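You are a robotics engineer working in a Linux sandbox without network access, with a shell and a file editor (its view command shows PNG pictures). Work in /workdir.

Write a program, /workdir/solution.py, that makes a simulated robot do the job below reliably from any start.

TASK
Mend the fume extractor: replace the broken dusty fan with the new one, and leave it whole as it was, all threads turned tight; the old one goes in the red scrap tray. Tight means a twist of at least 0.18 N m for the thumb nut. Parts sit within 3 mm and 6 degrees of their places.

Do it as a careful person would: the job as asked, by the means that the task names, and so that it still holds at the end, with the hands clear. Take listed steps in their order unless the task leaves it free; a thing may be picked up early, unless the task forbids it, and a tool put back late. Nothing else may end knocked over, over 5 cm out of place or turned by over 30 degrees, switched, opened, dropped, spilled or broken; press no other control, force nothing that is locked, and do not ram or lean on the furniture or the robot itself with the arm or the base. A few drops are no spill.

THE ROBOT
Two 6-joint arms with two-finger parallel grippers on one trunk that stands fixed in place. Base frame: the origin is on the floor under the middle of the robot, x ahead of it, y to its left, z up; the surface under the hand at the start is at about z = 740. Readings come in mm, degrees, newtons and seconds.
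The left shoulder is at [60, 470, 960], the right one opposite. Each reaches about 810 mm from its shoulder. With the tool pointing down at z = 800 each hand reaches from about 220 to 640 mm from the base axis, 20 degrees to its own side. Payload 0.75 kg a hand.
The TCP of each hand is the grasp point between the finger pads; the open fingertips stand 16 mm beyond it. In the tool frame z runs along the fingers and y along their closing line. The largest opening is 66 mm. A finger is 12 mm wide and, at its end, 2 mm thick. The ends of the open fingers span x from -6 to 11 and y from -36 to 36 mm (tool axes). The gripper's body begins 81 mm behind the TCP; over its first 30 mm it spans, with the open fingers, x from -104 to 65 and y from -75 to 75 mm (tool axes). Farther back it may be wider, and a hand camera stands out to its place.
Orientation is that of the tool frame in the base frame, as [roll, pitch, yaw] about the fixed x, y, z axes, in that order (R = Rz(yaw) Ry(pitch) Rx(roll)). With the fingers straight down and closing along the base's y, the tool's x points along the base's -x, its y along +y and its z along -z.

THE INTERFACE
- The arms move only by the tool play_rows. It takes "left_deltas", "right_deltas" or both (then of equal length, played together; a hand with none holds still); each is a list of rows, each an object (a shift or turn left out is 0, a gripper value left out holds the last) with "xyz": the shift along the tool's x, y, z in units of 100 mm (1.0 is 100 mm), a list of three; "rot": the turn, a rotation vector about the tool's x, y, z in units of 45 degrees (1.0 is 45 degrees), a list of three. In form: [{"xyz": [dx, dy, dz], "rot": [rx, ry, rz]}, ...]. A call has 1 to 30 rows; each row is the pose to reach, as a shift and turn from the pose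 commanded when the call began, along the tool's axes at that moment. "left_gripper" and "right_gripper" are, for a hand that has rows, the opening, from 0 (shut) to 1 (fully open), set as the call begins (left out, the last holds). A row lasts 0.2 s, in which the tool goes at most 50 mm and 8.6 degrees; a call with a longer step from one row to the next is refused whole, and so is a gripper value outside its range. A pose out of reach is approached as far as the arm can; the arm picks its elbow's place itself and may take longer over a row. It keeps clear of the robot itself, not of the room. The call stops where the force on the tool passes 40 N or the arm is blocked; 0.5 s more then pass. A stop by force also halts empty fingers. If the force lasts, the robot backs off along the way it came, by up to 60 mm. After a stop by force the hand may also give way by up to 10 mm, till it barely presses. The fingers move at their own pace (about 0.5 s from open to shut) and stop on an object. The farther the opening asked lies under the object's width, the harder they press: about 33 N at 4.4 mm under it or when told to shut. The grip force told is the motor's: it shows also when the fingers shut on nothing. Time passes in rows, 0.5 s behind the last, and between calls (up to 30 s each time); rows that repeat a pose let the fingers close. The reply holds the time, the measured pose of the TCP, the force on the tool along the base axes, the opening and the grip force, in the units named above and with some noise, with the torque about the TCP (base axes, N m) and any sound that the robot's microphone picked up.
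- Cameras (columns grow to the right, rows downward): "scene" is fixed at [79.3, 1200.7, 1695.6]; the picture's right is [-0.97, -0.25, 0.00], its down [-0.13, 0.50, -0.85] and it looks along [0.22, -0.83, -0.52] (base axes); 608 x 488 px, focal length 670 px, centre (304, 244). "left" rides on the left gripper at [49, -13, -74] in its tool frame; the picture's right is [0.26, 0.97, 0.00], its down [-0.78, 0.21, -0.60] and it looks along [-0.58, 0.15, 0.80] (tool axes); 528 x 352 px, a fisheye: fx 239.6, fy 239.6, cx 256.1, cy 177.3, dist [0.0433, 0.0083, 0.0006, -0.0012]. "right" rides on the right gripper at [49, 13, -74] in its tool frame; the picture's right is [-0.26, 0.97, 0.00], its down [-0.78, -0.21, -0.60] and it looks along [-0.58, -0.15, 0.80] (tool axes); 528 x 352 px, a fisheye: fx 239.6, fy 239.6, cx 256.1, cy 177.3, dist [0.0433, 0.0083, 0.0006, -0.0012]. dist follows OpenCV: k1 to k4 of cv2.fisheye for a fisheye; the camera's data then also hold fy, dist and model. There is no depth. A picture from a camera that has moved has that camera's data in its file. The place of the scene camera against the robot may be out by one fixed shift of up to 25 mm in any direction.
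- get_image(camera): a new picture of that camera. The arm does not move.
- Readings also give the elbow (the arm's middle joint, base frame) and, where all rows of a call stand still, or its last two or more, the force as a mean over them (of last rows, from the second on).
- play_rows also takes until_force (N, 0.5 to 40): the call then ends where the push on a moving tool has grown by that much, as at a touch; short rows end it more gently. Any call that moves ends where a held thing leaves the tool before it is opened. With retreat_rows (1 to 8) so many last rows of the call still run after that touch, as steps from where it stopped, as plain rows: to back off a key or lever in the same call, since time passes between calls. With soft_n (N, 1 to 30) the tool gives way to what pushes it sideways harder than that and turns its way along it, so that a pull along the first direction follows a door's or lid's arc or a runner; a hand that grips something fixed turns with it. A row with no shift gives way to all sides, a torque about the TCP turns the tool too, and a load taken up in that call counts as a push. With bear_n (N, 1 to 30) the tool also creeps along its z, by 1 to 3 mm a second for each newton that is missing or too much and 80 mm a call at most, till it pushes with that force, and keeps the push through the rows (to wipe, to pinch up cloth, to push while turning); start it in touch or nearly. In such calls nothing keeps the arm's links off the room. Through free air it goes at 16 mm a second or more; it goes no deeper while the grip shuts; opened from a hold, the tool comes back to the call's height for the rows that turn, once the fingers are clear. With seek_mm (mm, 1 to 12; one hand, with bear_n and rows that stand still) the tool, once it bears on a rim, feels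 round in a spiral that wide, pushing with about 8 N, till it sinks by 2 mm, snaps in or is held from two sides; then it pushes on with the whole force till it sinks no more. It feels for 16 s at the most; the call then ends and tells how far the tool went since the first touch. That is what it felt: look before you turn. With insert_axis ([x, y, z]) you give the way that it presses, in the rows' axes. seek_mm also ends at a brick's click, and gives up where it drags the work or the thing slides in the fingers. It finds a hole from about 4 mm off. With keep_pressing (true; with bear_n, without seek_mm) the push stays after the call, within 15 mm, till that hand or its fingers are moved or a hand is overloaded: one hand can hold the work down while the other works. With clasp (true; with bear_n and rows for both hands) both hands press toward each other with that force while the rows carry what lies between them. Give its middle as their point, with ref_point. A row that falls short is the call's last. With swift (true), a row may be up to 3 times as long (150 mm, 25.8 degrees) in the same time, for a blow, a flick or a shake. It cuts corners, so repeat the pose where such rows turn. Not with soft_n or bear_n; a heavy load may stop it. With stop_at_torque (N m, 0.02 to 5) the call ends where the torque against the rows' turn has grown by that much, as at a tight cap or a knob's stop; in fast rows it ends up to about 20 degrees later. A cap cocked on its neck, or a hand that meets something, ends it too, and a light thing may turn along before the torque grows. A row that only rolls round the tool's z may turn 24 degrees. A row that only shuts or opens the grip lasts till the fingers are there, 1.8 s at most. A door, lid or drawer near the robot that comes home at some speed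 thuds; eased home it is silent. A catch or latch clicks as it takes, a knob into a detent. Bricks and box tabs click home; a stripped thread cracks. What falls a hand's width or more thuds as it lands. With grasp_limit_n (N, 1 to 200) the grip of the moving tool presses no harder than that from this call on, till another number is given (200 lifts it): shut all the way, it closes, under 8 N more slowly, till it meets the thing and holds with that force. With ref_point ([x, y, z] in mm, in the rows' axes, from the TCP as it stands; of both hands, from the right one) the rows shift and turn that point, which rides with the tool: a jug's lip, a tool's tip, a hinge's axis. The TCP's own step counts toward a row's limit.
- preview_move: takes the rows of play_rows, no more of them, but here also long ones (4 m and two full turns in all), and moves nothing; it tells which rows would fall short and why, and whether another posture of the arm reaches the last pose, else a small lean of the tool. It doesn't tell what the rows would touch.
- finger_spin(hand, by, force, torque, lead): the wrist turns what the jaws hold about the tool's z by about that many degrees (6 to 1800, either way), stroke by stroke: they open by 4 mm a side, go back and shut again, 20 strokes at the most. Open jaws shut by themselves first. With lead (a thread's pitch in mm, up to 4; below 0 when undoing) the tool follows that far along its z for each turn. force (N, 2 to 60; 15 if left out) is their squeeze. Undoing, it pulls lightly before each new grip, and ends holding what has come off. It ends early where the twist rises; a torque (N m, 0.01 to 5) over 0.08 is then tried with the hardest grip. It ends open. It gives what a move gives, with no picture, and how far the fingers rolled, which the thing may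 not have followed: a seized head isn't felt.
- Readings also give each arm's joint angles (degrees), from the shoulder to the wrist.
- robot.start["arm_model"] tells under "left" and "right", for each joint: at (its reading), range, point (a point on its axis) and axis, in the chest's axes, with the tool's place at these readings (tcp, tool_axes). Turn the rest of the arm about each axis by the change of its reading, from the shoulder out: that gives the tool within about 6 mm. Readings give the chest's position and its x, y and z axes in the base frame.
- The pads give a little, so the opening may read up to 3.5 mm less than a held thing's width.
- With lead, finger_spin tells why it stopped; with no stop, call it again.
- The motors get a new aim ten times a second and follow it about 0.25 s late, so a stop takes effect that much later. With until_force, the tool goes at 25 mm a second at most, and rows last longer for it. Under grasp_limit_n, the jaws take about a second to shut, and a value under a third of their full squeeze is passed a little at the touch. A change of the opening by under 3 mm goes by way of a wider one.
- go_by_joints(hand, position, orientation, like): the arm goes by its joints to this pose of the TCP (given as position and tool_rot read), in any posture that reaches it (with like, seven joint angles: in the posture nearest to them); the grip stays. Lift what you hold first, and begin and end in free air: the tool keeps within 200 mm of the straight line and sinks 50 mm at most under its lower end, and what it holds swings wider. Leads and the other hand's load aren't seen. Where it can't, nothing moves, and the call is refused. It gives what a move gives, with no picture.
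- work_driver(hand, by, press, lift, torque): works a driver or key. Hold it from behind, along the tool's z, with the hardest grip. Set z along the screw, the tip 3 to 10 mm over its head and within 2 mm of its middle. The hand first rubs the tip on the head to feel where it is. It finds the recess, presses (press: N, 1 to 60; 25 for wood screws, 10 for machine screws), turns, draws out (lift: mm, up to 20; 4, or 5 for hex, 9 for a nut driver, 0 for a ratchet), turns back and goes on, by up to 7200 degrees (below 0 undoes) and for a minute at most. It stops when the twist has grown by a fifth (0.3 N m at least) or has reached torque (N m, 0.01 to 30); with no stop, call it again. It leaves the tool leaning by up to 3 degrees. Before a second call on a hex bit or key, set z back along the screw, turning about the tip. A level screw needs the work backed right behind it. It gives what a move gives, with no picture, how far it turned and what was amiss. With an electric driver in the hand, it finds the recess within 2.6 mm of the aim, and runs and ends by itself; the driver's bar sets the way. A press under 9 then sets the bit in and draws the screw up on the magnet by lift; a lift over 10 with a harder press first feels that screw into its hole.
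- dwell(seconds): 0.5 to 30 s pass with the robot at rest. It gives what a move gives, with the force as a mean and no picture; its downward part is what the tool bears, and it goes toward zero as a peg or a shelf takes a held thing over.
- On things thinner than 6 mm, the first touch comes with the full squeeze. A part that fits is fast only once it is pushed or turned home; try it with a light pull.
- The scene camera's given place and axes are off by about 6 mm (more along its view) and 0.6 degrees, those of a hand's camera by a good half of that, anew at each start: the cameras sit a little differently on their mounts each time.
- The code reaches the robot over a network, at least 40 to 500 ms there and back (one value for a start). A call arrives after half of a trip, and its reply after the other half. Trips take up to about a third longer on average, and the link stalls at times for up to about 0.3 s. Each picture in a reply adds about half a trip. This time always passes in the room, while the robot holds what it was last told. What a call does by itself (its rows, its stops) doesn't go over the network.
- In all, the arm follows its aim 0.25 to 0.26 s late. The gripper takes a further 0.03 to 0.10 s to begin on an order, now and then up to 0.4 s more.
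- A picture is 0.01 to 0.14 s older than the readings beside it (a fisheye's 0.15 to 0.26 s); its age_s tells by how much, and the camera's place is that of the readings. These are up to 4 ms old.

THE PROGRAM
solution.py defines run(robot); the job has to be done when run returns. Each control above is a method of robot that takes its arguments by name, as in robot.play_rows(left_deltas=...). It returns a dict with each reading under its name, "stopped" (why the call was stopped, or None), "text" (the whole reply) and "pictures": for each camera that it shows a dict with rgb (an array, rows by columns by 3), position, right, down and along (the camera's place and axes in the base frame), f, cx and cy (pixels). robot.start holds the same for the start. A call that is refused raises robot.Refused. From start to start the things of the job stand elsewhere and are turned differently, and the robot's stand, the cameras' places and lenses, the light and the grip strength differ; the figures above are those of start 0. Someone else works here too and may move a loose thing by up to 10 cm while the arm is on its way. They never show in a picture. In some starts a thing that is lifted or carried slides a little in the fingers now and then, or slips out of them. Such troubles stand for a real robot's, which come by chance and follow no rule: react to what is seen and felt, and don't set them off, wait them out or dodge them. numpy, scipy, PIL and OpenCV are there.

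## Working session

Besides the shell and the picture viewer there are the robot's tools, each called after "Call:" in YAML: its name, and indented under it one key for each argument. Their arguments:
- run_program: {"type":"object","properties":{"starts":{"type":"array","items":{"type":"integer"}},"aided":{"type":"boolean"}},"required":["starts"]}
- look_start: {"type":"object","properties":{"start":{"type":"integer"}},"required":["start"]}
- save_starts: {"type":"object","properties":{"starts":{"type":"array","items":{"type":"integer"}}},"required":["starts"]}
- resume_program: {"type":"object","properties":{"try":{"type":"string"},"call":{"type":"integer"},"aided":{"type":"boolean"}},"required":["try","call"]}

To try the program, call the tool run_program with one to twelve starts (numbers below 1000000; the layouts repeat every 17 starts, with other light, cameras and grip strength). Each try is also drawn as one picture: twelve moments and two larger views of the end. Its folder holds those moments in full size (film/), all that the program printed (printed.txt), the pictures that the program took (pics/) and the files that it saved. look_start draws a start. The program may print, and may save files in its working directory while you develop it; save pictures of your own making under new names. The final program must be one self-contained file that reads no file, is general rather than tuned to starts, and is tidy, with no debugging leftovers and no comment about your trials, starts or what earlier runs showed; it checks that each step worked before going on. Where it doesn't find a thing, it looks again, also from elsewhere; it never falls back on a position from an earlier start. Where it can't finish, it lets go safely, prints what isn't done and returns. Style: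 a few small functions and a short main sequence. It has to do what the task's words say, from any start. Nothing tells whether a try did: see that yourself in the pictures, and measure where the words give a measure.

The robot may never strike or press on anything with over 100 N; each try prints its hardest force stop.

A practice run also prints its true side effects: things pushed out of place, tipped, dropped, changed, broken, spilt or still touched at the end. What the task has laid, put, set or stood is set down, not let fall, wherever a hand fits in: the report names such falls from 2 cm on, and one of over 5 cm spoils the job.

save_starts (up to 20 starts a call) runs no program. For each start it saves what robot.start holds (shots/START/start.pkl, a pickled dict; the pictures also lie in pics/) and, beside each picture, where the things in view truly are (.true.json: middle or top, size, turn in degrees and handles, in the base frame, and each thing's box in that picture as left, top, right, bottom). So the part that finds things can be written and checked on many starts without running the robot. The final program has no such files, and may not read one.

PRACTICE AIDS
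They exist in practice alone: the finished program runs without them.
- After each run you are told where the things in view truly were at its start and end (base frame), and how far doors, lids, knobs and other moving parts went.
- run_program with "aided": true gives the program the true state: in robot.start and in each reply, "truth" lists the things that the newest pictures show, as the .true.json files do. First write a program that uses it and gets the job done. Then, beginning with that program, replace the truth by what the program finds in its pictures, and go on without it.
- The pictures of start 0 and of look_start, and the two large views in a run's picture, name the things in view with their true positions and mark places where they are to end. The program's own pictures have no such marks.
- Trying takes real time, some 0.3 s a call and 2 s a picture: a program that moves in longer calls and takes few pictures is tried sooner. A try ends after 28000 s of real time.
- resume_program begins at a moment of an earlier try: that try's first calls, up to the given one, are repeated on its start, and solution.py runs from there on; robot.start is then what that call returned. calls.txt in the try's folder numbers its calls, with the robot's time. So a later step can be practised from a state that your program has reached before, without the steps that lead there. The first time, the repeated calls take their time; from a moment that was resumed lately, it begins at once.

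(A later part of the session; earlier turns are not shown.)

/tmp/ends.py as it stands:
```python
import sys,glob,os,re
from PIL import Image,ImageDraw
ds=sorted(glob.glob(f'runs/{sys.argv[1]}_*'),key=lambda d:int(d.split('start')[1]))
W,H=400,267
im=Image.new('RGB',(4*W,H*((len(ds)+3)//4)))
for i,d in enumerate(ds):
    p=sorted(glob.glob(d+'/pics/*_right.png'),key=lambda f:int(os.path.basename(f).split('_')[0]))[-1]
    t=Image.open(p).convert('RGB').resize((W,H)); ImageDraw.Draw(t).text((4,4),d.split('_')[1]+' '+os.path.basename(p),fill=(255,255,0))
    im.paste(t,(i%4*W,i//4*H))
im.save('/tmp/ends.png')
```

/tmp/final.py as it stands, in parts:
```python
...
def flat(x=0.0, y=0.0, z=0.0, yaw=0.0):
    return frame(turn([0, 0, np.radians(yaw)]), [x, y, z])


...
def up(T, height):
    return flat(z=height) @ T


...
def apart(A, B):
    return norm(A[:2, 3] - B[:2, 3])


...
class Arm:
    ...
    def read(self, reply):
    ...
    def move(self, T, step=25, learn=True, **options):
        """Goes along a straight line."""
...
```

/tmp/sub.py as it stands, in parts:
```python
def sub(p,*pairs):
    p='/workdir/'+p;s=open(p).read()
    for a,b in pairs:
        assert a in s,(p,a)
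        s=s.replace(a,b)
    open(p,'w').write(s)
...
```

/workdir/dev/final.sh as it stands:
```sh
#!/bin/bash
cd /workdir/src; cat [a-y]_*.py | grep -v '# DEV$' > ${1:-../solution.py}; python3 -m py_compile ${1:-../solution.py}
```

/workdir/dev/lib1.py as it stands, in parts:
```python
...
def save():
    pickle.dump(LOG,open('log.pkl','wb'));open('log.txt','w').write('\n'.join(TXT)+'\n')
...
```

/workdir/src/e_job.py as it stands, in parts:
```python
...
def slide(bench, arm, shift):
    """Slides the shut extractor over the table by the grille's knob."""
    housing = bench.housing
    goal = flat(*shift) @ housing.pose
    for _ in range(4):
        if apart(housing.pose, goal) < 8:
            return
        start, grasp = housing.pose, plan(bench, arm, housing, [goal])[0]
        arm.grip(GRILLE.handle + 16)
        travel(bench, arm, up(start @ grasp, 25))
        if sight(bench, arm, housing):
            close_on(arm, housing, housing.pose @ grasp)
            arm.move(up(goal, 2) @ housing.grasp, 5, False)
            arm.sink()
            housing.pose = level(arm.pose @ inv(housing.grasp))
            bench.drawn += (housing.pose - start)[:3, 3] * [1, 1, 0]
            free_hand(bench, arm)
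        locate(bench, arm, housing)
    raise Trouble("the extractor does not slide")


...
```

```bash
cd /workdir; dev/final.sh; awk 'length>120' solution.py; sed -n '/^\[722\]/,$p' runs/049_start107/log.txt | grep 'plan\|TROUBLE\|upright\|STEP\|see extractor' | cut -c1-150 | head -40
```

```text
[722] TROUBLE the thumb nut slipped out of the fingers
[755]   see extractor [ 434.78 -119.22  822.15] -67 0 0.95; [ 434.78 -119.22  822.15] -67 0 0.95;
[755] plan extractor 597 0 roll 5.38 -1.69 [ 404.78 -219.22  822.15] yaw -67.3 tilt 0.0
[759]   see extractor [ 434.5  -119.09  821.97] -67 0 0.91; [ 434.5  -119.09  821.97] -67 0 0.91;
[769]   see extractor [ 403.54 -213.18  821.88] -64 0 0.92; [ 403.54 -213.18  821.88] -64 0 0.92;
[784] upright 90 False [ 392.   -508.    740.41] yaw -46.5 tilt 0.0
[785] plan thumb nut 597 8 roll -21.27 43.45 [ 392.   -508.    757.53] yaw -46.5 tilt 0.0
[813] upright 90 True [ 392.   -508.    740.41] yaw -46.5 tilt 0.0
[814] plan thumb nut 597 40 roll -148.51 28.74 [ 395.15 -511.32  752.5 ] yaw 133.5 tilt 80.0
[844]   see extractor [ 403.48 -213.16  821.81] -64 0 0.92; [ 403.48 -213.16  821.81] -64 0 0.92;
[844] plan thumb nut 597 0 roll -2.65 -11.09 [ 376.57 -157.3   843.01] yaw 55.7 tilt 0.0
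[845] plan thumb nut 597 0 roll -2.65 -11.09 [ 376.57 -157.3   843.01] yaw 55.7 tilt 0.0
[855]   see extractor [ 403.75 -213.33  822.13] -64 0 0.97; [ 403.75 -213.33  822.13] -64 0 0.97;
[870] STEP tighten a thumb nut
[873]   see extractor [ 403.74 -213.39  821.8 ] -64 0 0.91; [ 403.74 -213.39  821.8 ] -64 0 0.91;
[958] STEP leave the extractor in its place
[961]   see extractor [ 403.09 -213.41  822.06] -64 0 0.91; [ 403.09 -213.41  822.06] -64 0 0.91;
[961] plan extractor 597 0 roll -4.07 2.28 [ 434.67 -118.91  822.06] yaw -64.1 tilt 0.0
[965]   see extractor [ 403.31 -213.59  822.04] -64 0 0.92; [ 403.31 -213.59  822.04] -64 0 0.92;
[978]   see extractor [ 436.03 -131.02  822.09] -62 0 0.92; [ 436.03 -131.02  822.09] -62 0 0.92;
[978] plan extractor 597 0 roll -0.73 2.28 [ 434.67 -118.91  822.06] yaw -64.1 tilt 0.0
[982]   see extractor [ 436.05 -131.    822.08] -62 0 0.92; [ 436.05 -131.    822.08] -62 0 0.92;
[992]   see extractor [ 436.65 -129.61  821.94] -63 0 0.93; [ 436.65 -129.61  821.94] -63 0 0.93;
[992] plan extractor 597 0 roll -0.37 2.28 [ 434.67 -118.91  822.06] yaw -64.1 tilt 0.0
[996]   see extractor [ 436.49 -129.52  822.01] -63 0 0.91; [ 436.49 -129.52  822.01] -63 0 0.91;
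[1006]   see extractor [ 437.18 -128.02  821.91] -63 0 0.91; [ 437.18 -128.02  821.91] -63 0 0.91;
[1006] plan extractor 597 0 roll -0.22 2.28 [ 434.67 -118.91  822.06] yaw -64.1 tilt 0.0
[1010]   see extractor [ 437.12 -128.04  822.25] -63 0 0.91; [ 437.12 -128.04  822.25] -63 0 0.91;
[1024]   see extractor [ 437.18 -128.12  821.96] -63 0 0.92; [ 437.18 -128.12  821.96] -63 0 0.92;
[1024] TROUBLE the extractor does not slide
[1030]   see extractor [ 437.25 -127.91  821.98] -63 0 0.91; [ 437.25 -127.91  821.98] -63 0 0.91;
[1030] plan extractor 597 0 roll -0.23 0.74 [ 433.66 -119.54  821.98] yaw -62.6 tilt 0.0
[1034]   see extractor [ 437.02 -128.04  822.19] -63 0 0.90; [ 437.02 -128.04  822.19] -63 0 0.90;
[1044]   see extractor [ 437.08 -127.92  822.21] -63 0 0.93; [ 437.08 -127.92  822.21] -63 0 0.93;
[1044] plan extractor 597 0 roll -0.19 0.74 [ 433.66 -119.54  821.98] yaw -62.6 tilt 0.0
[1048]   see extractor [ 437.03 -127.99  822.04] -63 0 0.93; [ 437.03 -127.99  822.04] -63 0 0.93;
[1058]   see extractor [ 437.18 -127.86  821.98] -63 0 0.92; [ 437.18 -127.86  821.98] -63 0 0.92;
[1058] plan extractor 597 0 roll -0.29 0.74 [ 433.66 -119.54  821.98] yaw -62.6 tilt 0.0
[1062]   see extractor [ 437.1  -127.63  822.08] -63 0 0.90; [ 437.1  -127.63  822.08] -63 0 0.90;
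[1072]   see extractor [ 437.1  -127.85  821.91] -63 0 0.93; [ 437.1  -127.85  821.91] -63 0 0.93;
```

```bash
cd /workdir; python3 - <<'E'
exec(open('/tmp/sub.py').read())
sub('src/e_job.py',
("        if apart(housing.pose, goal) < 8:\n","        if apart(housing.pose, goal) < 15:\n"),
("            arm.move(up(goal, 2) @ housing.grasp, 5, False)\n",
 "            lead = 6 * (goal - start)[:2, 3] / apart(goal, start)      # The arm trails its command.\n"
 "            arm.move(flat(*lead, 2) @ goal @ housing.grasp, 5, False)\n"))
E
dev/mk.sh - 046_start107 722
```

```text
(no output)
```

Call:
resume_program:
  try: "046_start107"
  call: 722
  aided: true

```text
start 107: the program ran to its end; ended at 1768 s after 340 calls; force stops 2, the hardest at 40 N; side effects: none; picture: runs/050_start107/film.png
truly, at the start (base frame, mm): extractor housing middle [439.0, -120.0, 789.0], turned -66.0 degrees; new fan middle [412.0, -284.0, 758.0], turned -67.0 degrees; carbon filter middle [439.0, -120.0, 805.0], turned -66.0 degrees; extractor grille middle [439.0, -120.0, 828.0], turned -66.0 degrees; thumb nut middle [414.0, -63.0, 829.0], turned -66.0 degrees; thumb nut middle [465.0, -177.0, 829.0], turned -66.0 degrees; scrap top [384.0, 115.0, 744.0], turned -106.0 degrees; red scrap tray middle [384.0, 115.0, 755.0], turned -106.0 degrees; green plug middle [434.0, 346.0, 746.0], turned -90.0 degrees
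truly, at the end (base frame, mm): extractor housing middle [431.0, -134.0, 789.0], turned -59.0 degrees; carbon filter middle [430.0, -134.0, 805.0], turned -58.0 degrees; extractor grille middle [430.0, -134.0, 828.0], turned -58.0 degrees; thumb nut middle [398.0, -82.0, 829.0], turned 151.0 degrees; thumb nut middle [463.0, -187.0, 829.0], turned -95.0 degrees; broken dusty fan middle [386.0, 121.0, 762.0], turned -16.0 degrees; scrap top [384.0, 115.0, 744.0], turned -106.0 degrees; yellow plug middle [434.0, 460.0, 746.0], turned -90.0 degrees; green plug middle [434.0, 346.0, 746.0], turned -90.0 degrees
A thumb nut is tight, at 0.37 N m.
Setback: the thumb nut slipped out of the fingers.
Setback: the right hand was stopped: stopped in row 8 (right hand): the force on the tool passed its limit at 40 N (the readings are from after the stop); the commanded pose is now the measured one.
Setback: the right hand was stopped: stopped in row 4 (right hand): the force on the tool passed its limit at 40 N (the readings are from after the stop); the commanded pose is now the measured one.
A thumb nut is tight, at 0.40 N m.
The extractor is mended.
```

```bash
cd /workdir; dev/final.sh; awk 'length>120' solution.py; grep -c 'DEV\|note(\|pickle\|truth' solution.py; rm -rf /tmp/src_051; cp -r src /tmp/src_051; cp solution.py /tmp/final_051.py
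```

```text
0
```

Call:
run_program:
  starts: [204,205,206,207,208,209,210,211,212,213,214,215]

```text
start 204: the program ran to its end; ended at 1292 s after 816 calls; force stops 0; side effects: none; picture: runs/051_start204/film.png
truly, at the start (base frame, mm): extractor housing middle [449.0, -167.0, 789.0], turned -81.0 degrees; new fan middle [275.0, -235.0, 758.0], turned 161.0 degrees; carbon filter middle [449.0, -167.0, 805.0], turned -81.0 degrees; extractor grille middle [449.0, -167.0, 828.0], turned -81.0 degrees; thumb nut middle [439.0, -105.0, 829.0], turned -81.0 degrees; thumb nut middle [458.0, -228.0, 829.0], turned -81.0 degrees; scrap top [375.0, 46.0, 744.0], turned -95.0 degrees; red scrap tray middle [375.0, 46.0, 755.0], turned -95.0 degrees; leaflet middle [657.0, -20.0, 873.0], turned -97.0 degrees; green plug middle [384.0, 396.0, 746.0], turned -90.0 degrees
truly, at the end (base frame, mm): extractor housing middle [447.0, -168.0, 789.0], turned -82.0 degrees; new fan middle [447.0, -168.0, 772.0], turned -172.0 degrees; carbon filter middle [447.0, -169.0, 805.0], turned -82.0 degrees; extractor grille middle [447.0, -168.0, 828.0], turned -82.0 degrees; thumb nut middle [439.0, -107.0, 829.0], turned -110.0 degrees; thumb nut middle [456.0, -230.0, 829.0], turned -121.0 degrees; broken dusty fan middle [370.0, 51.0, 762.0], turned -96.0 degrees; scrap top [375.0, 47.0, 744.0], turned -95.0 degrees; green plug middle [384.0, 396.0, 746.0], turned -90.0 degrees; yellow plug middle [384.0, 510.0, 746.0], turned -90.0 degrees
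Setback: the new fan is not where it was.
A thumb nut is tight, at 0.40 N m.
Setback: the right hand was stopped: the pose is out of reach.
A thumb nut is tight, at 0.39 N m.
The extractor is mended.

start 205: the program ran to its end; ended at 1271 s after 818 calls; force stops 0; side effects: none; picture: runs/051_start205/film.png
truly, at the start (base frame, mm): extractor housing middle [323.0, -176.0, 789.0], turned -64.0 degrees; new fan middle [471.0, -381.0, 758.0], turned 13.0 degrees; carbon filter middle [323.0, -176.0, 805.0], turned -64.0 degrees; extractor grille middle [323.0, -176.0, 828.0], turned -64.0 degrees; thumb nut middle [296.0, -120.0, 829.0], turned -64.0 degrees; thumb nut middle [350.0, -232.0, 829.0], turned -64.0 degrees; scrap top [408.0, 173.0, 744.0], turned -68.0 degrees; red scrap tray middle [408.0, 173.0, 755.0], turned -68.0 degrees; leaflet middle [643.0, -118.0, 873.0], turned -90.0 degrees; safety goggles middle [730.0, -568.0, 777.0], turned -105.0 degrees
truly, at the end (base frame, mm): extractor housing middle [320.0, -177.0, 789.0], turned -64.0 degrees; carbon filter middle [320.0, -176.0, 805.0], turned -64.0 degrees; extractor grille middle [320.0, -177.0, 828.0], turned -64.0 degrees; thumb nut middle [293.0, -121.0, 829.0], turned -90.0 degrees; thumb nut middle [347.0, -233.0, 829.0], turned -95.0 degrees; broken dusty fan middle [408.0, 173.0, 762.0], turned -68.0 degrees; scrap top [408.0, 173.0, 744.0], turned -68.0 degrees; green plug middle [384.0, 396.0, 746.0], turned -90.0 degrees; red scrap tray middle [408.0, 173.0, 755.0], turned -68.0 degrees
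A thumb nut is tight, at 0.33 N m.
A thumb nut is tight, at 0.39 N m.
The extractor is mended.

start 206: the program ran to its end; ended at 1282 s after 888 calls; force stops 0; side effects: none; picture: runs/051_start206/film.png
truly, at the start (base frame, mm): extractor housing middle [565.0, -243.0, 789.0], turned -95.0 degrees; new fan middle [379.0, -409.0, 758.0], turned 162.0 degrees; carbon filter middle [565.0, -243.0, 805.0], turned -95.0 degrees; extractor grille middle [565.0, -243.0, 828.0], turned -95.0 degrees; thumb nut middle [570.0, -181.0, 829.0], turned -95.0 degrees; thumb nut middle [560.0, -305.0, 829.0], turned -95.0 degrees; scrap top [482.0, -3.0, 744.0], turned -85.0 degrees; red scrap tray middle [482.0, -3.0, 755.0], turned -85.0 degrees
truly, at the end (base frame, mm): extractor housing middle [557.0, -241.0, 789.0], turned -97.0 degrees; new fan middle [557.0, -241.0, 772.0], turned 173.0 degrees; carbon filter middle [558.0, -241.0, 805.0], turned -97.0 degrees; extractor grille middle [557.0, -242.0, 828.0], turned -97.0 degrees; thumb nut middle [565.0, -180.0, 829.0], turned -127.0 degrees; thumb nut middle [550.0, -303.0, 829.0], turned -122.0 degrees; broken dusty fan middle [484.0, -2.0, 762.0], turned -84.0 degrees; scrap top [482.0, -3.0, 744.0], turned -85.0 degrees; yellow plug middle [484.0, 460.0, 746.0], turned -90.0 degrees; green plug middle [484.0, 346.0, 746.0], turned -90.0 degrees
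A thumb nut is tight, at 0.35 N m.
A thumb nut is tight, at 0.35 N m.
The extractor is mended.

start 207: the program ran to its end; ended at 1284 s after 805 calls; force stops 0; side effects: none; picture: runs/051_start207/film.png
truly, at the start (base frame, mm): extractor housing middle [294.0, -76.0, 789.0], turned -36.0 degrees; new fan middle [495.0, -61.0, 758.0], turned 90.0 degrees; carbon filter middle [294.0, -76.0, 805.0], turned -36.0 degrees; extractor grille middle [294.0, -76.0, 828.0], turned -36.0 degrees; thumb nut middle [244.0, -39.0, 829.0], turned -36.0 degrees; thumb nut middle [344.0, -113.0, 829.0], turned -36.0 degrees; scrap top [489.0, 250.0, 744.0], turned -70.0 degrees; red scrap tray middle [489.0, 250.0, 755.0], turned -70.0 degrees; leaflet middle [713.0, 46.0, 873.0], turned -88.0 degrees
truly, at the end (base frame, mm): extractor housing middle [293.0, -79.0, 789.0], turned -37.0 degrees; new fan middle [293.0, -79.0, 772.0], turned 143.0 degrees; carbon filter middle [293.0, -79.0, 805.0], turned -37.0 degrees; extractor grille middle [293.0, -78.0, 828.0], turned -37.0 degrees; thumb nut middle [243.0, -41.0, 829.0], turned -76.0 degrees; thumb nut middle [342.0, -117.0, 829.0], turned -73.0 degrees; broken dusty fan middle [493.0, 254.0, 762.0], turned 19.0 degrees; scrap top [490.0, 250.0, 744.0], turned -70.0 degrees; green plug middle [384.0, 496.0, 746.0], turned -90.0 degrees; yellow plug middle [384.0, 610.0, 746.0], turned -90.0 degrees; red scrap tray middle [490.0, 250.0, 755.0], turned -70.0 degrees
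A thumb nut is tight, at 0.37 N m.
A thumb nut is tight, at 0.25 N m.
The extractor is mended.

start 208: the program ran to its end; ended at 1704 s after 875 calls; force stops 1, the hardest at 40 N; side effects: none; picture: runs/051_start208/film.png
truly, at the start (base frame, mm): extractor housing middle [354.0, -84.0, 789.0], turned -167.0 degrees; new fan middle [431.0, -341.0, 758.0], turned -123.0 degrees; carbon filter middle [354.0, -84.0, 805.0], turned -167.0 degrees; extractor grille middle [354.0, -84.0, 828.0], turned -167.0 degrees; thumb nut middle [415.0, -70.0, 829.0], turned -167.0 degrees; thumb nut middle [294.0, -98.0, 829.0], turned -167.0 degrees; scrap top [329.0, 158.0, 744.0], turned -93.0 degrees; red scrap tray middle [329.0, 158.0, 755.0], turned -93.0 degrees; leaflet middle [675.0, 59.0, 873.0], turned -78.0 degrees
truly, at the end (base frame, mm): extractor housing middle [352.0, -86.0, 789.0], turned -166.0 degrees; carbon filter middle [352.0, -87.0, 805.0], turned -166.0 degrees; extractor grille middle [352.0, -87.0, 828.0], turned -166.0 degrees; thumb nut middle [412.0, -71.0, 829.0], turned 108.0 degrees; thumb nut middle [291.0, -102.0, 829.0], turned 117.0 degrees; broken dusty fan middle [330.0, 155.0, 762.0], turned 177.0 degrees; scrap top [329.0, 158.0, 744.0], turned -93.0 degrees; green plug middle [384.0, 496.0, 746.0], turned -90.0 degrees; red scrap tray middle [329.0, 158.0, 755.0], turned -93.0 degrees
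Setback: the new fan slipped out of the fingers.
A thumb nut is tight, at 0.37 N m.
A thumb nut is tight, at 0.42 N m.
The extractor is mended.

start 209: the program ran to its end; ended at 1546 s after 860 calls; force stops 0; side effects: none; picture: runs/051_start209/film.png
truly, at the start (base frame, mm): extractor housing middle [439.0, -120.0, 789.0], turned -66.0 degrees; new fan middle [412.0, -284.0, 758.0], turned -67.0 degrees; carbon filter middle [439.0, -120.0, 805.0], turned -66.0 degrees; extractor grille middle [439.0, -120.0, 828.0], turned -66.0 degrees; thumb nut middle [414.0, -63.0, 829.0], turned -66.0 degrees; thumb nut middle [465.0, -177.0, 829.0], turned -66.0 degrees; scrap top [384.0, 115.0, 744.0], turned -106.0 degrees; red scrap tray middle [384.0, 115.0, 755.0], turned -106.0 degrees; green plug middle [434.0, 346.0, 746.0], turned -90.0 degrees; leaflet middle [705.0, -178.0, 873.0], turned -94.0 degrees; yellow plug middle [434.0, 460.0, 746.0], turned -90.0 degrees
truly, at the end (base frame, mm): extractor housing middle [435.0, -121.0, 789.0], turned -64.0 degrees; carbon filter middle [435.0, -121.0, 805.0], turned -64.0 degrees; extractor grille middle [434.0, -121.0, 828.0], turned -64.0 degrees; thumb nut middle [408.0, -65.0, 829.0], turned -95.0 degrees; thumb nut middle [462.0, -177.0, 829.0], turned -110.0 degrees; broken dusty fan middle [384.0, 116.0, 762.0], turned -15.0 degrees; scrap top [384.0, 115.0, 744.0], turned -106.0 degrees; yellow plug middle [434.0, 460.0, 746.0], turned -90.0 degrees; green plug middle [434.0, 346.0, 746.0], turned -90.0 degrees
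A thumb nut is tight, at 0.32 N m.
A thumb nut is tight, at 0.44 N m.
The extractor is mended.

start 210: the program ran to its end; ended at 1356 s after 744 calls; force stops 0; side effects: none; picture: runs/051_start210/film.png
truly, at the start (base frame, mm): extractor housing middle [297.0, -221.0, 789.0], turned -96.0 degrees; new fan middle [259.0, -406.0, 758.0], turned -165.0 degrees; carbon filter middle [297.0, -221.0, 805.0], turned -96.0 degrees; extractor grille middle [297.0, -221.0, 828.0], turned -96.0 degrees; thumb nut middle [303.0, -159.0, 829.0], turned -96.0 degrees; thumb nut middle [290.0, -283.0, 829.0], turned -96.0 degrees; scrap top [326.0, 75.0, 744.0], turned -71.0 degrees; red scrap tray middle [326.0, 75.0, 755.0], turned -71.0 degrees; leaflet middle [600.0, -263.0, 873.0], turned -85.0 degrees; safety goggles middle [730.0, -618.0, 777.0], turned -105.0 degrees
truly, at the end (base frame, mm): extractor housing middle [297.0, -223.0, 789.0], turned -95.0 degrees; new fan middle [297.0, -223.0, 772.0], turned -95.0 degrees; carbon filter middle [297.0, -223.0, 805.0], turned -95.0 degrees; extractor grille middle [297.0, -223.0, 828.0], turned -95.0 degrees; thumb nut middle [302.0, -161.0, 829.0], turned -93.0 degrees; thumb nut middle [291.0, -285.0, 829.0], turned -122.0 degrees; broken dusty fan middle [326.0, 75.0, 762.0], turned -71.0 degrees; scrap top [326.0, 75.0, 744.0], turned -71.0 degrees; yellow plug middle [384.0, 460.0, 746.0], turned -90.0 degrees; green plug middle [384.0, 346.0, 746.0], turned -90.0 degrees; leaflet middle [600.0, -263.0, 873.0], turned -85.0 degrees
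A thumb nut is tight, at 0.39 N m.
A thumb nut is tight, at 0.38 N m.
The extractor is mended.

start 211: the program ran to its end; ended at 1732 s after 934 calls; force stops 0; side effects: none; picture: runs/051_start211/film.png
truly, at the start (base frame, mm): extractor housing middle [457.0, -153.0, 789.0], turned -95.0 degrees; new fan middle [367.0, -418.0, 758.0], turned 4.0 degrees; carbon filter middle [457.0, -153.0, 805.0], turned -95.0 degrees; extractor grille middle [457.0, -153.0, 828.0], turned -95.0 degrees; thumb nut middle [462.0, -91.0, 829.0], turned -95.0 degrees; thumb nut middle [451.0, -214.0, 829.0], turned -95.0 degrees; scrap top [320.0, 37.0, 744.0], turned -58.0 degrees; red scrap tray middle [320.0, 37.0, 755.0], turned -58.0 degrees; green plug middle [384.0, 346.0, 746.0], turned -90.0 degrees
truly, at the end (base frame, mm): extractor housing middle [451.0, -155.0, 789.0], turned -95.0 degrees; new fan middle [452.0, -155.0, 772.0], turned -5.0 degrees; carbon filter middle [452.0, -154.0, 805.0], turned -95.0 degrees; extractor grille middle [452.0, -156.0, 828.0], turned -95.0 degrees; thumb nut middle [446.0, -217.0, 829.0], turned -136.0 degrees; broken dusty fan middle [321.0, 39.0, 762.0], turned -58.0 degrees; scrap top [320.0, 37.0, 744.0], turned -58.0 degrees; yellow plug middle [384.0, 460.0, 746.0], turned -90.0 degrees; green plug middle [384.0, 346.0, 746.0], turned -90.0 degrees
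A thumb nut is tight, at 0.37 N m.
Setback: the thumb nut slipped out of the fingers.
A thumb nut is tight, at 0.42 N m.
The extractor is mended.

start 212: the program ran to its end; ended at 1724 s after 886 calls; force stops 0; side effects: none; picture: runs/051_start212/film.png
truly, at the start (base frame, mm): extractor housing middle [324.0, -239.0, 789.0], turned -69.0 degrees; new fan middle [477.0, -376.0, 758.0], turned -55.0 degrees; carbon filter middle [324.0, -239.0, 805.0], turned -69.0 degrees; extractor grille middle [324.0, -239.0, 828.0], turned -69.0 degrees; thumb nut middle [302.0, -182.0, 829.0], turned -69.0 degrees; thumb nut middle [347.0, -297.0, 829.0], turned -69.0 degrees; scrap top [303.0, -35.0, 744.0], turned -90.0 degrees; red scrap tray middle [303.0, -35.0, 755.0], turned -90.0 degrees; leaflet middle [651.0, -71.0, 873.0], turned -85.0 degrees; green plug middle [334.0, 346.0, 746.0], turned -90.0 degrees
truly, at the end (base frame, mm): extractor housing middle [319.0, -240.0, 789.0], turned -68.0 degrees; new fan middle [320.0, -240.0, 772.0], turned 22.0 degrees; carbon filter middle [319.0, -241.0, 805.0], turned -67.0 degrees; extractor grille middle [320.0, -241.0, 828.0], turned -67.0 degrees; thumb nut middle [296.0, -183.0, 829.0], turned -94.0 degrees; thumb nut middle [343.0, -298.0, 829.0], turned 142.0 degrees; broken dusty fan middle [302.0, -34.0, 762.0], turned -90.0 degrees; scrap top [303.0, -35.0, 744.0], turned -90.0 degrees; yellow plug middle [334.0, 460.0, 746.0], turned -90.0 degrees; green plug middle [334.0, 346.0, 746.0], turned -90.0 degrees
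Setback: the thumb nut slipped out of the fingers.
A thumb nut is tight, at 0.29 N m.
A thumb nut is tight, at 0.35 N m.
The extractor is mended.

start 213: the program ran to its end; ended at 1527 s after 862 calls; force stops 0; side effects: none; picture: runs/051_start213/film.png
truly, at the start (base frame, mm): extractor housing middle [391.0, -60.0, 789.0], turned -75.0 degrees; new fan middle [522.0, -307.0, 758.0], turned -161.0 degrees; carbon filter middle [391.0, -60.0, 805.0], turned -75.0 degrees; extractor grille middle [391.0, -60.0, 828.0], turned -75.0 degrees; thumb nut middle [375.0, 0.0, 829.0], turned -75.0 degrees; thumb nut middle [407.0, -119.0, 829.0], turned -75.0 degrees; scrap top [395.0, 143.0, 744.0], turned -66.0 degrees; red scrap tray middle [395.0, 143.0, 755.0], turned -66.0 degrees; leaflet middle [716.0, -21.0, 873.0], turned -94.0 degrees
truly, at the end (base frame, mm): extractor housing middle [389.0, -61.0, 789.0], turned -76.0 degrees; carbon filter middle [389.0, -61.0, 805.0], turned -76.0 degrees; extractor grille middle [390.0, -61.0, 828.0], turned -76.0 degrees; thumb nut middle [374.0, -1.0, 829.0], turned -128.0 degrees; thumb nut middle [404.0, -122.0, 829.0], turned -152.0 degrees; broken dusty fan middle [395.0, 143.0, 762.0], turned -66.0 degrees; scrap top [395.0, 143.0, 744.0], turned -66.0 degrees; red scrap tray middle [395.0, 143.0, 755.0], turned -66.0 degrees
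Setback: the grille slipped out of the fingers.
A thumb nut is tight, at 0.37 N m.
A thumb nut is tight, at 0.26 N m.
The extractor is mended.

start 214: the program ran to its end; ended at 1411 s after 827 calls; force stops 0; side effects: none; picture: runs/051_start214/film.png
truly, at the start (base frame, mm): extractor housing middle [448.0, -128.0, 789.0], turned -130.0 degrees; new fan middle [478.0, -426.0, 758.0], turned -59.0 degrees; carbon filter middle [448.0, -128.0, 805.0], turned -130.0 degrees; extractor grille middle [448.0, -128.0, 828.0], turned -130.0 degrees; thumb nut middle [487.0, -81.0, 829.0], turned -130.0 degrees; thumb nut middle [408.0, -176.0, 829.0], turned -130.0 degrees; scrap top [441.0, 95.0, 744.0], turned -111.0 degrees; red scrap tray middle [441.0, 95.0, 755.0], turned -111.0 degrees; green plug middle [434.0, 346.0, 746.0], turned -90.0 degrees
truly, at the end (base frame, mm): extractor housing middle [446.0, -129.0, 789.0], turned -131.0 degrees; carbon filter middle [445.0, -129.0, 805.0], turned -131.0 degrees; extractor grille middle [446.0, -129.0, 828.0], turned -131.0 degrees; thumb nut middle [487.0, -82.0, 829.0], turned -171.0 degrees; thumb nut middle [405.0, -176.0, 829.0], turned 175.0 degrees; broken dusty fan middle [440.0, 95.0, 762.0], turned -111.0 degrees; scrap top [441.0, 95.0, 744.0], turned -111.0 degrees; yellow plug middle [434.0, 460.0, 746.0], turned -90.0 degrees; green plug middle [434.0, 346.0, 746.0], turned -90.0 degrees
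A thumb nut is tight, at 0.38 N m.
A thumb nut is tight, at 0.42 N m.
The extractor is mended.

start 215: the program ran to its end; ended at 1384 s after 815 calls; force stops 0; side effects: none; picture: runs/051_start215/film.png
truly, at the start (base frame, mm): extractor housing middle [396.0, -158.0, 789.0], turned -117.0 degrees; new fan middle [320.0, -370.0, 758.0], turned -52.0 degrees; carbon filter middle [396.0, -158.0, 805.0], turned -117.0 degrees; extractor grille middle [396.0, -158.0, 828.0], turned -117.0 degrees; thumb nut middle [424.0, -103.0, 829.0], turned -117.0 degrees; thumb nut middle [369.0, -213.0, 829.0], turned -117.0 degrees; scrap top [412.0, 91.0, 744.0], turned -95.0 degrees; red scrap tray middle [412.0, 91.0, 755.0], turned -95.0 degrees
truly, at the end (base frame, mm): extractor housing middle [396.0, -158.0, 789.0], turned -117.0 degrees; carbon filter middle [396.0, -158.0, 805.0], turned -117.0 degrees; extractor grille middle [396.0, -158.0, 828.0], turned -117.0 degrees; thumb nut middle [424.0, -102.0, 829.0], turned -179.0 degrees; thumb nut middle [368.0, -213.0, 829.0], turned -143.0 degrees; broken dusty fan middle [413.0, 90.0, 762.0], turned -95.0 degrees; scrap top [412.0, 91.0, 744.0], turned -95.0 degrees
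A thumb nut is tight, at 0.43 N m.
A thumb nut is tight, at 0.41 N m.
The extractor is mended.
```

```bash
cd /workdir; cmp solution.py /tmp/final_051.py && echo same; wc -l solution.py; python3 /tmp/ends.py 051; ls runs | tail -15
```

```text
same
1365 solution.py
048_start107
049_start107
050_start107
051_start204
051_start205
051_start206
051_start207
051_start208
051_start209
051_start210
051_start211
051_start212
051_start213
051_start214
051_start215
```

View /tmp/ends.png

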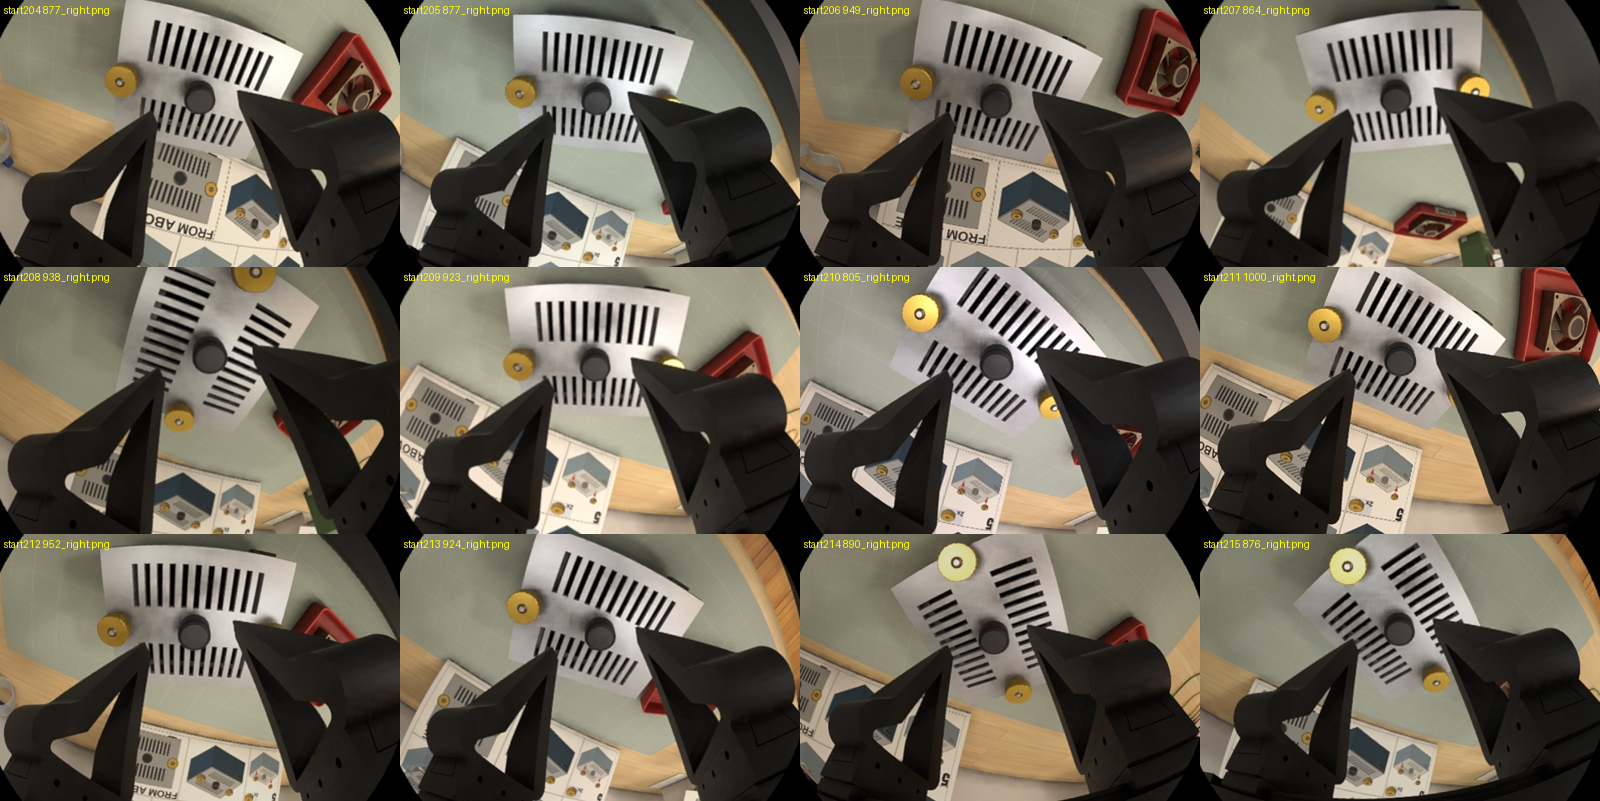

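```bash
cd /workdir; ls runs/051_start211 runs/051_start211/film; cat runs/051_start211/printed.txt; echo ---; cat runs/051_start208/printed.txt
```

```text
runs/051_start211:
calls.txt
film
film.png
pics
printed.txt
solution.py

runs/051_start211/film:
00_0s.png
01_52s.png
02_104s.png
03_167s.png
04_268s.png
05_415s.png
06_633s.png
07_782s.png
08_965s.png
09_1191s.png
10_1467s.png
11_1732s.png
A thumb nut is tight, at 0.37 N m.
Setback: the thumb nut slipped out of the fingers.
A thumb nut is tight, at 0.42 N m.
The extractor is mended.
---
Setback: the new fan slipped out of the fingers.
A thumb nut is tight, at 0.37 N m.
A thumb nut is tight, at 0.42 N m.
The extractor is mended.
```

View /workdir/runs/051_start211/film.png

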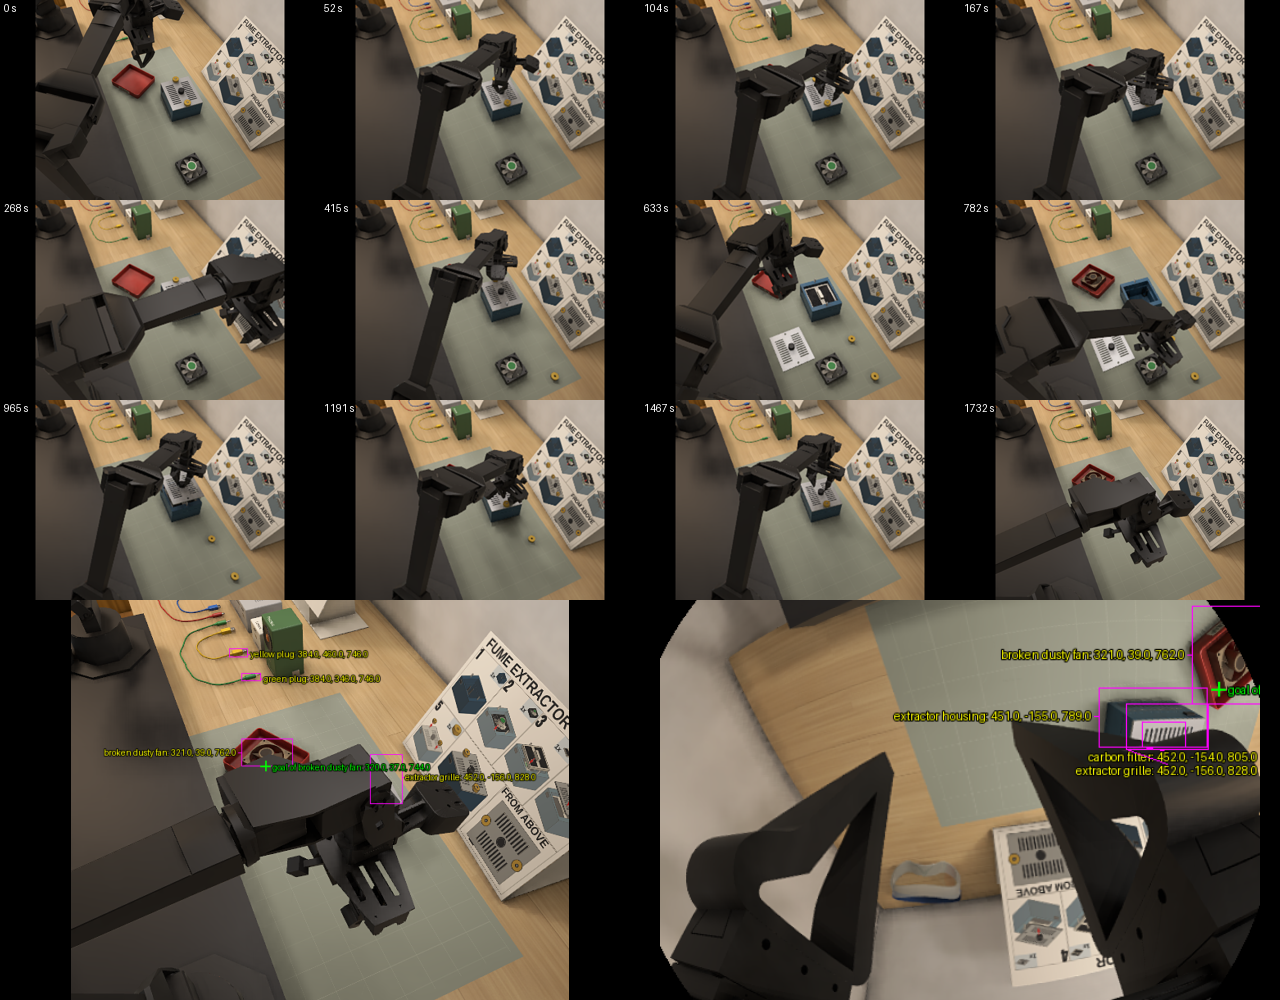

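```bash
cd /workdir; grep -n -i -E "stop|force" runs/051_start208/calls.txt | grep -v -i "until_force\|stop_at" | head -20; head -5 runs/051_start208/calls.txt; ls runs/051_start211/pics | tail -20
```

```text
1 3.3 s go_by_joints
2 4.9 s go_by_joints
3 6.4 s dwell
4 6.8 s get_image
5 8.6 s dwell
895_right.json
895_right.png
898_right.json
898_right.png
905_right.json
905_right.png
917_right.json
917_right.png
926_right.json
926_right.png
937_right.json
937_right.png
947_right.json
947_right.png
957_right.json
957_right.png
966_right.json
966_right.png
978_right.json
978_right.png
```

```bash
cd /workdir; ls runs/051_start211/pics | grep png | sort -n | tail -9; python3 - <<'E'
import glob,os,re
from PIL import Image
fs=sorted(glob.glob('/workdir/runs/051_start211/pics/*.png'),key=lambda f:int(os.path.basename(f).split('_')[0]))[-9:]
W=Image.new('RGB',(528*3,352*3))
from PIL import ImageDraw
for i,f in enumerate(fs):
    im=Image.open(f).convert('RGB').resize((528,352)); ImageDraw.Draw(im).text((4,4),os.path.basename(f),fill='yellow'); W.paste(im,(528*(i%3),352*(i//3)))
W.save('/tmp/a.png')
E
```

```text
905_right.png
917_right.png
926_right.png
937_right.png
947_right.png
957_right.png
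966_right.png
978_right.png
1000_right.png
```

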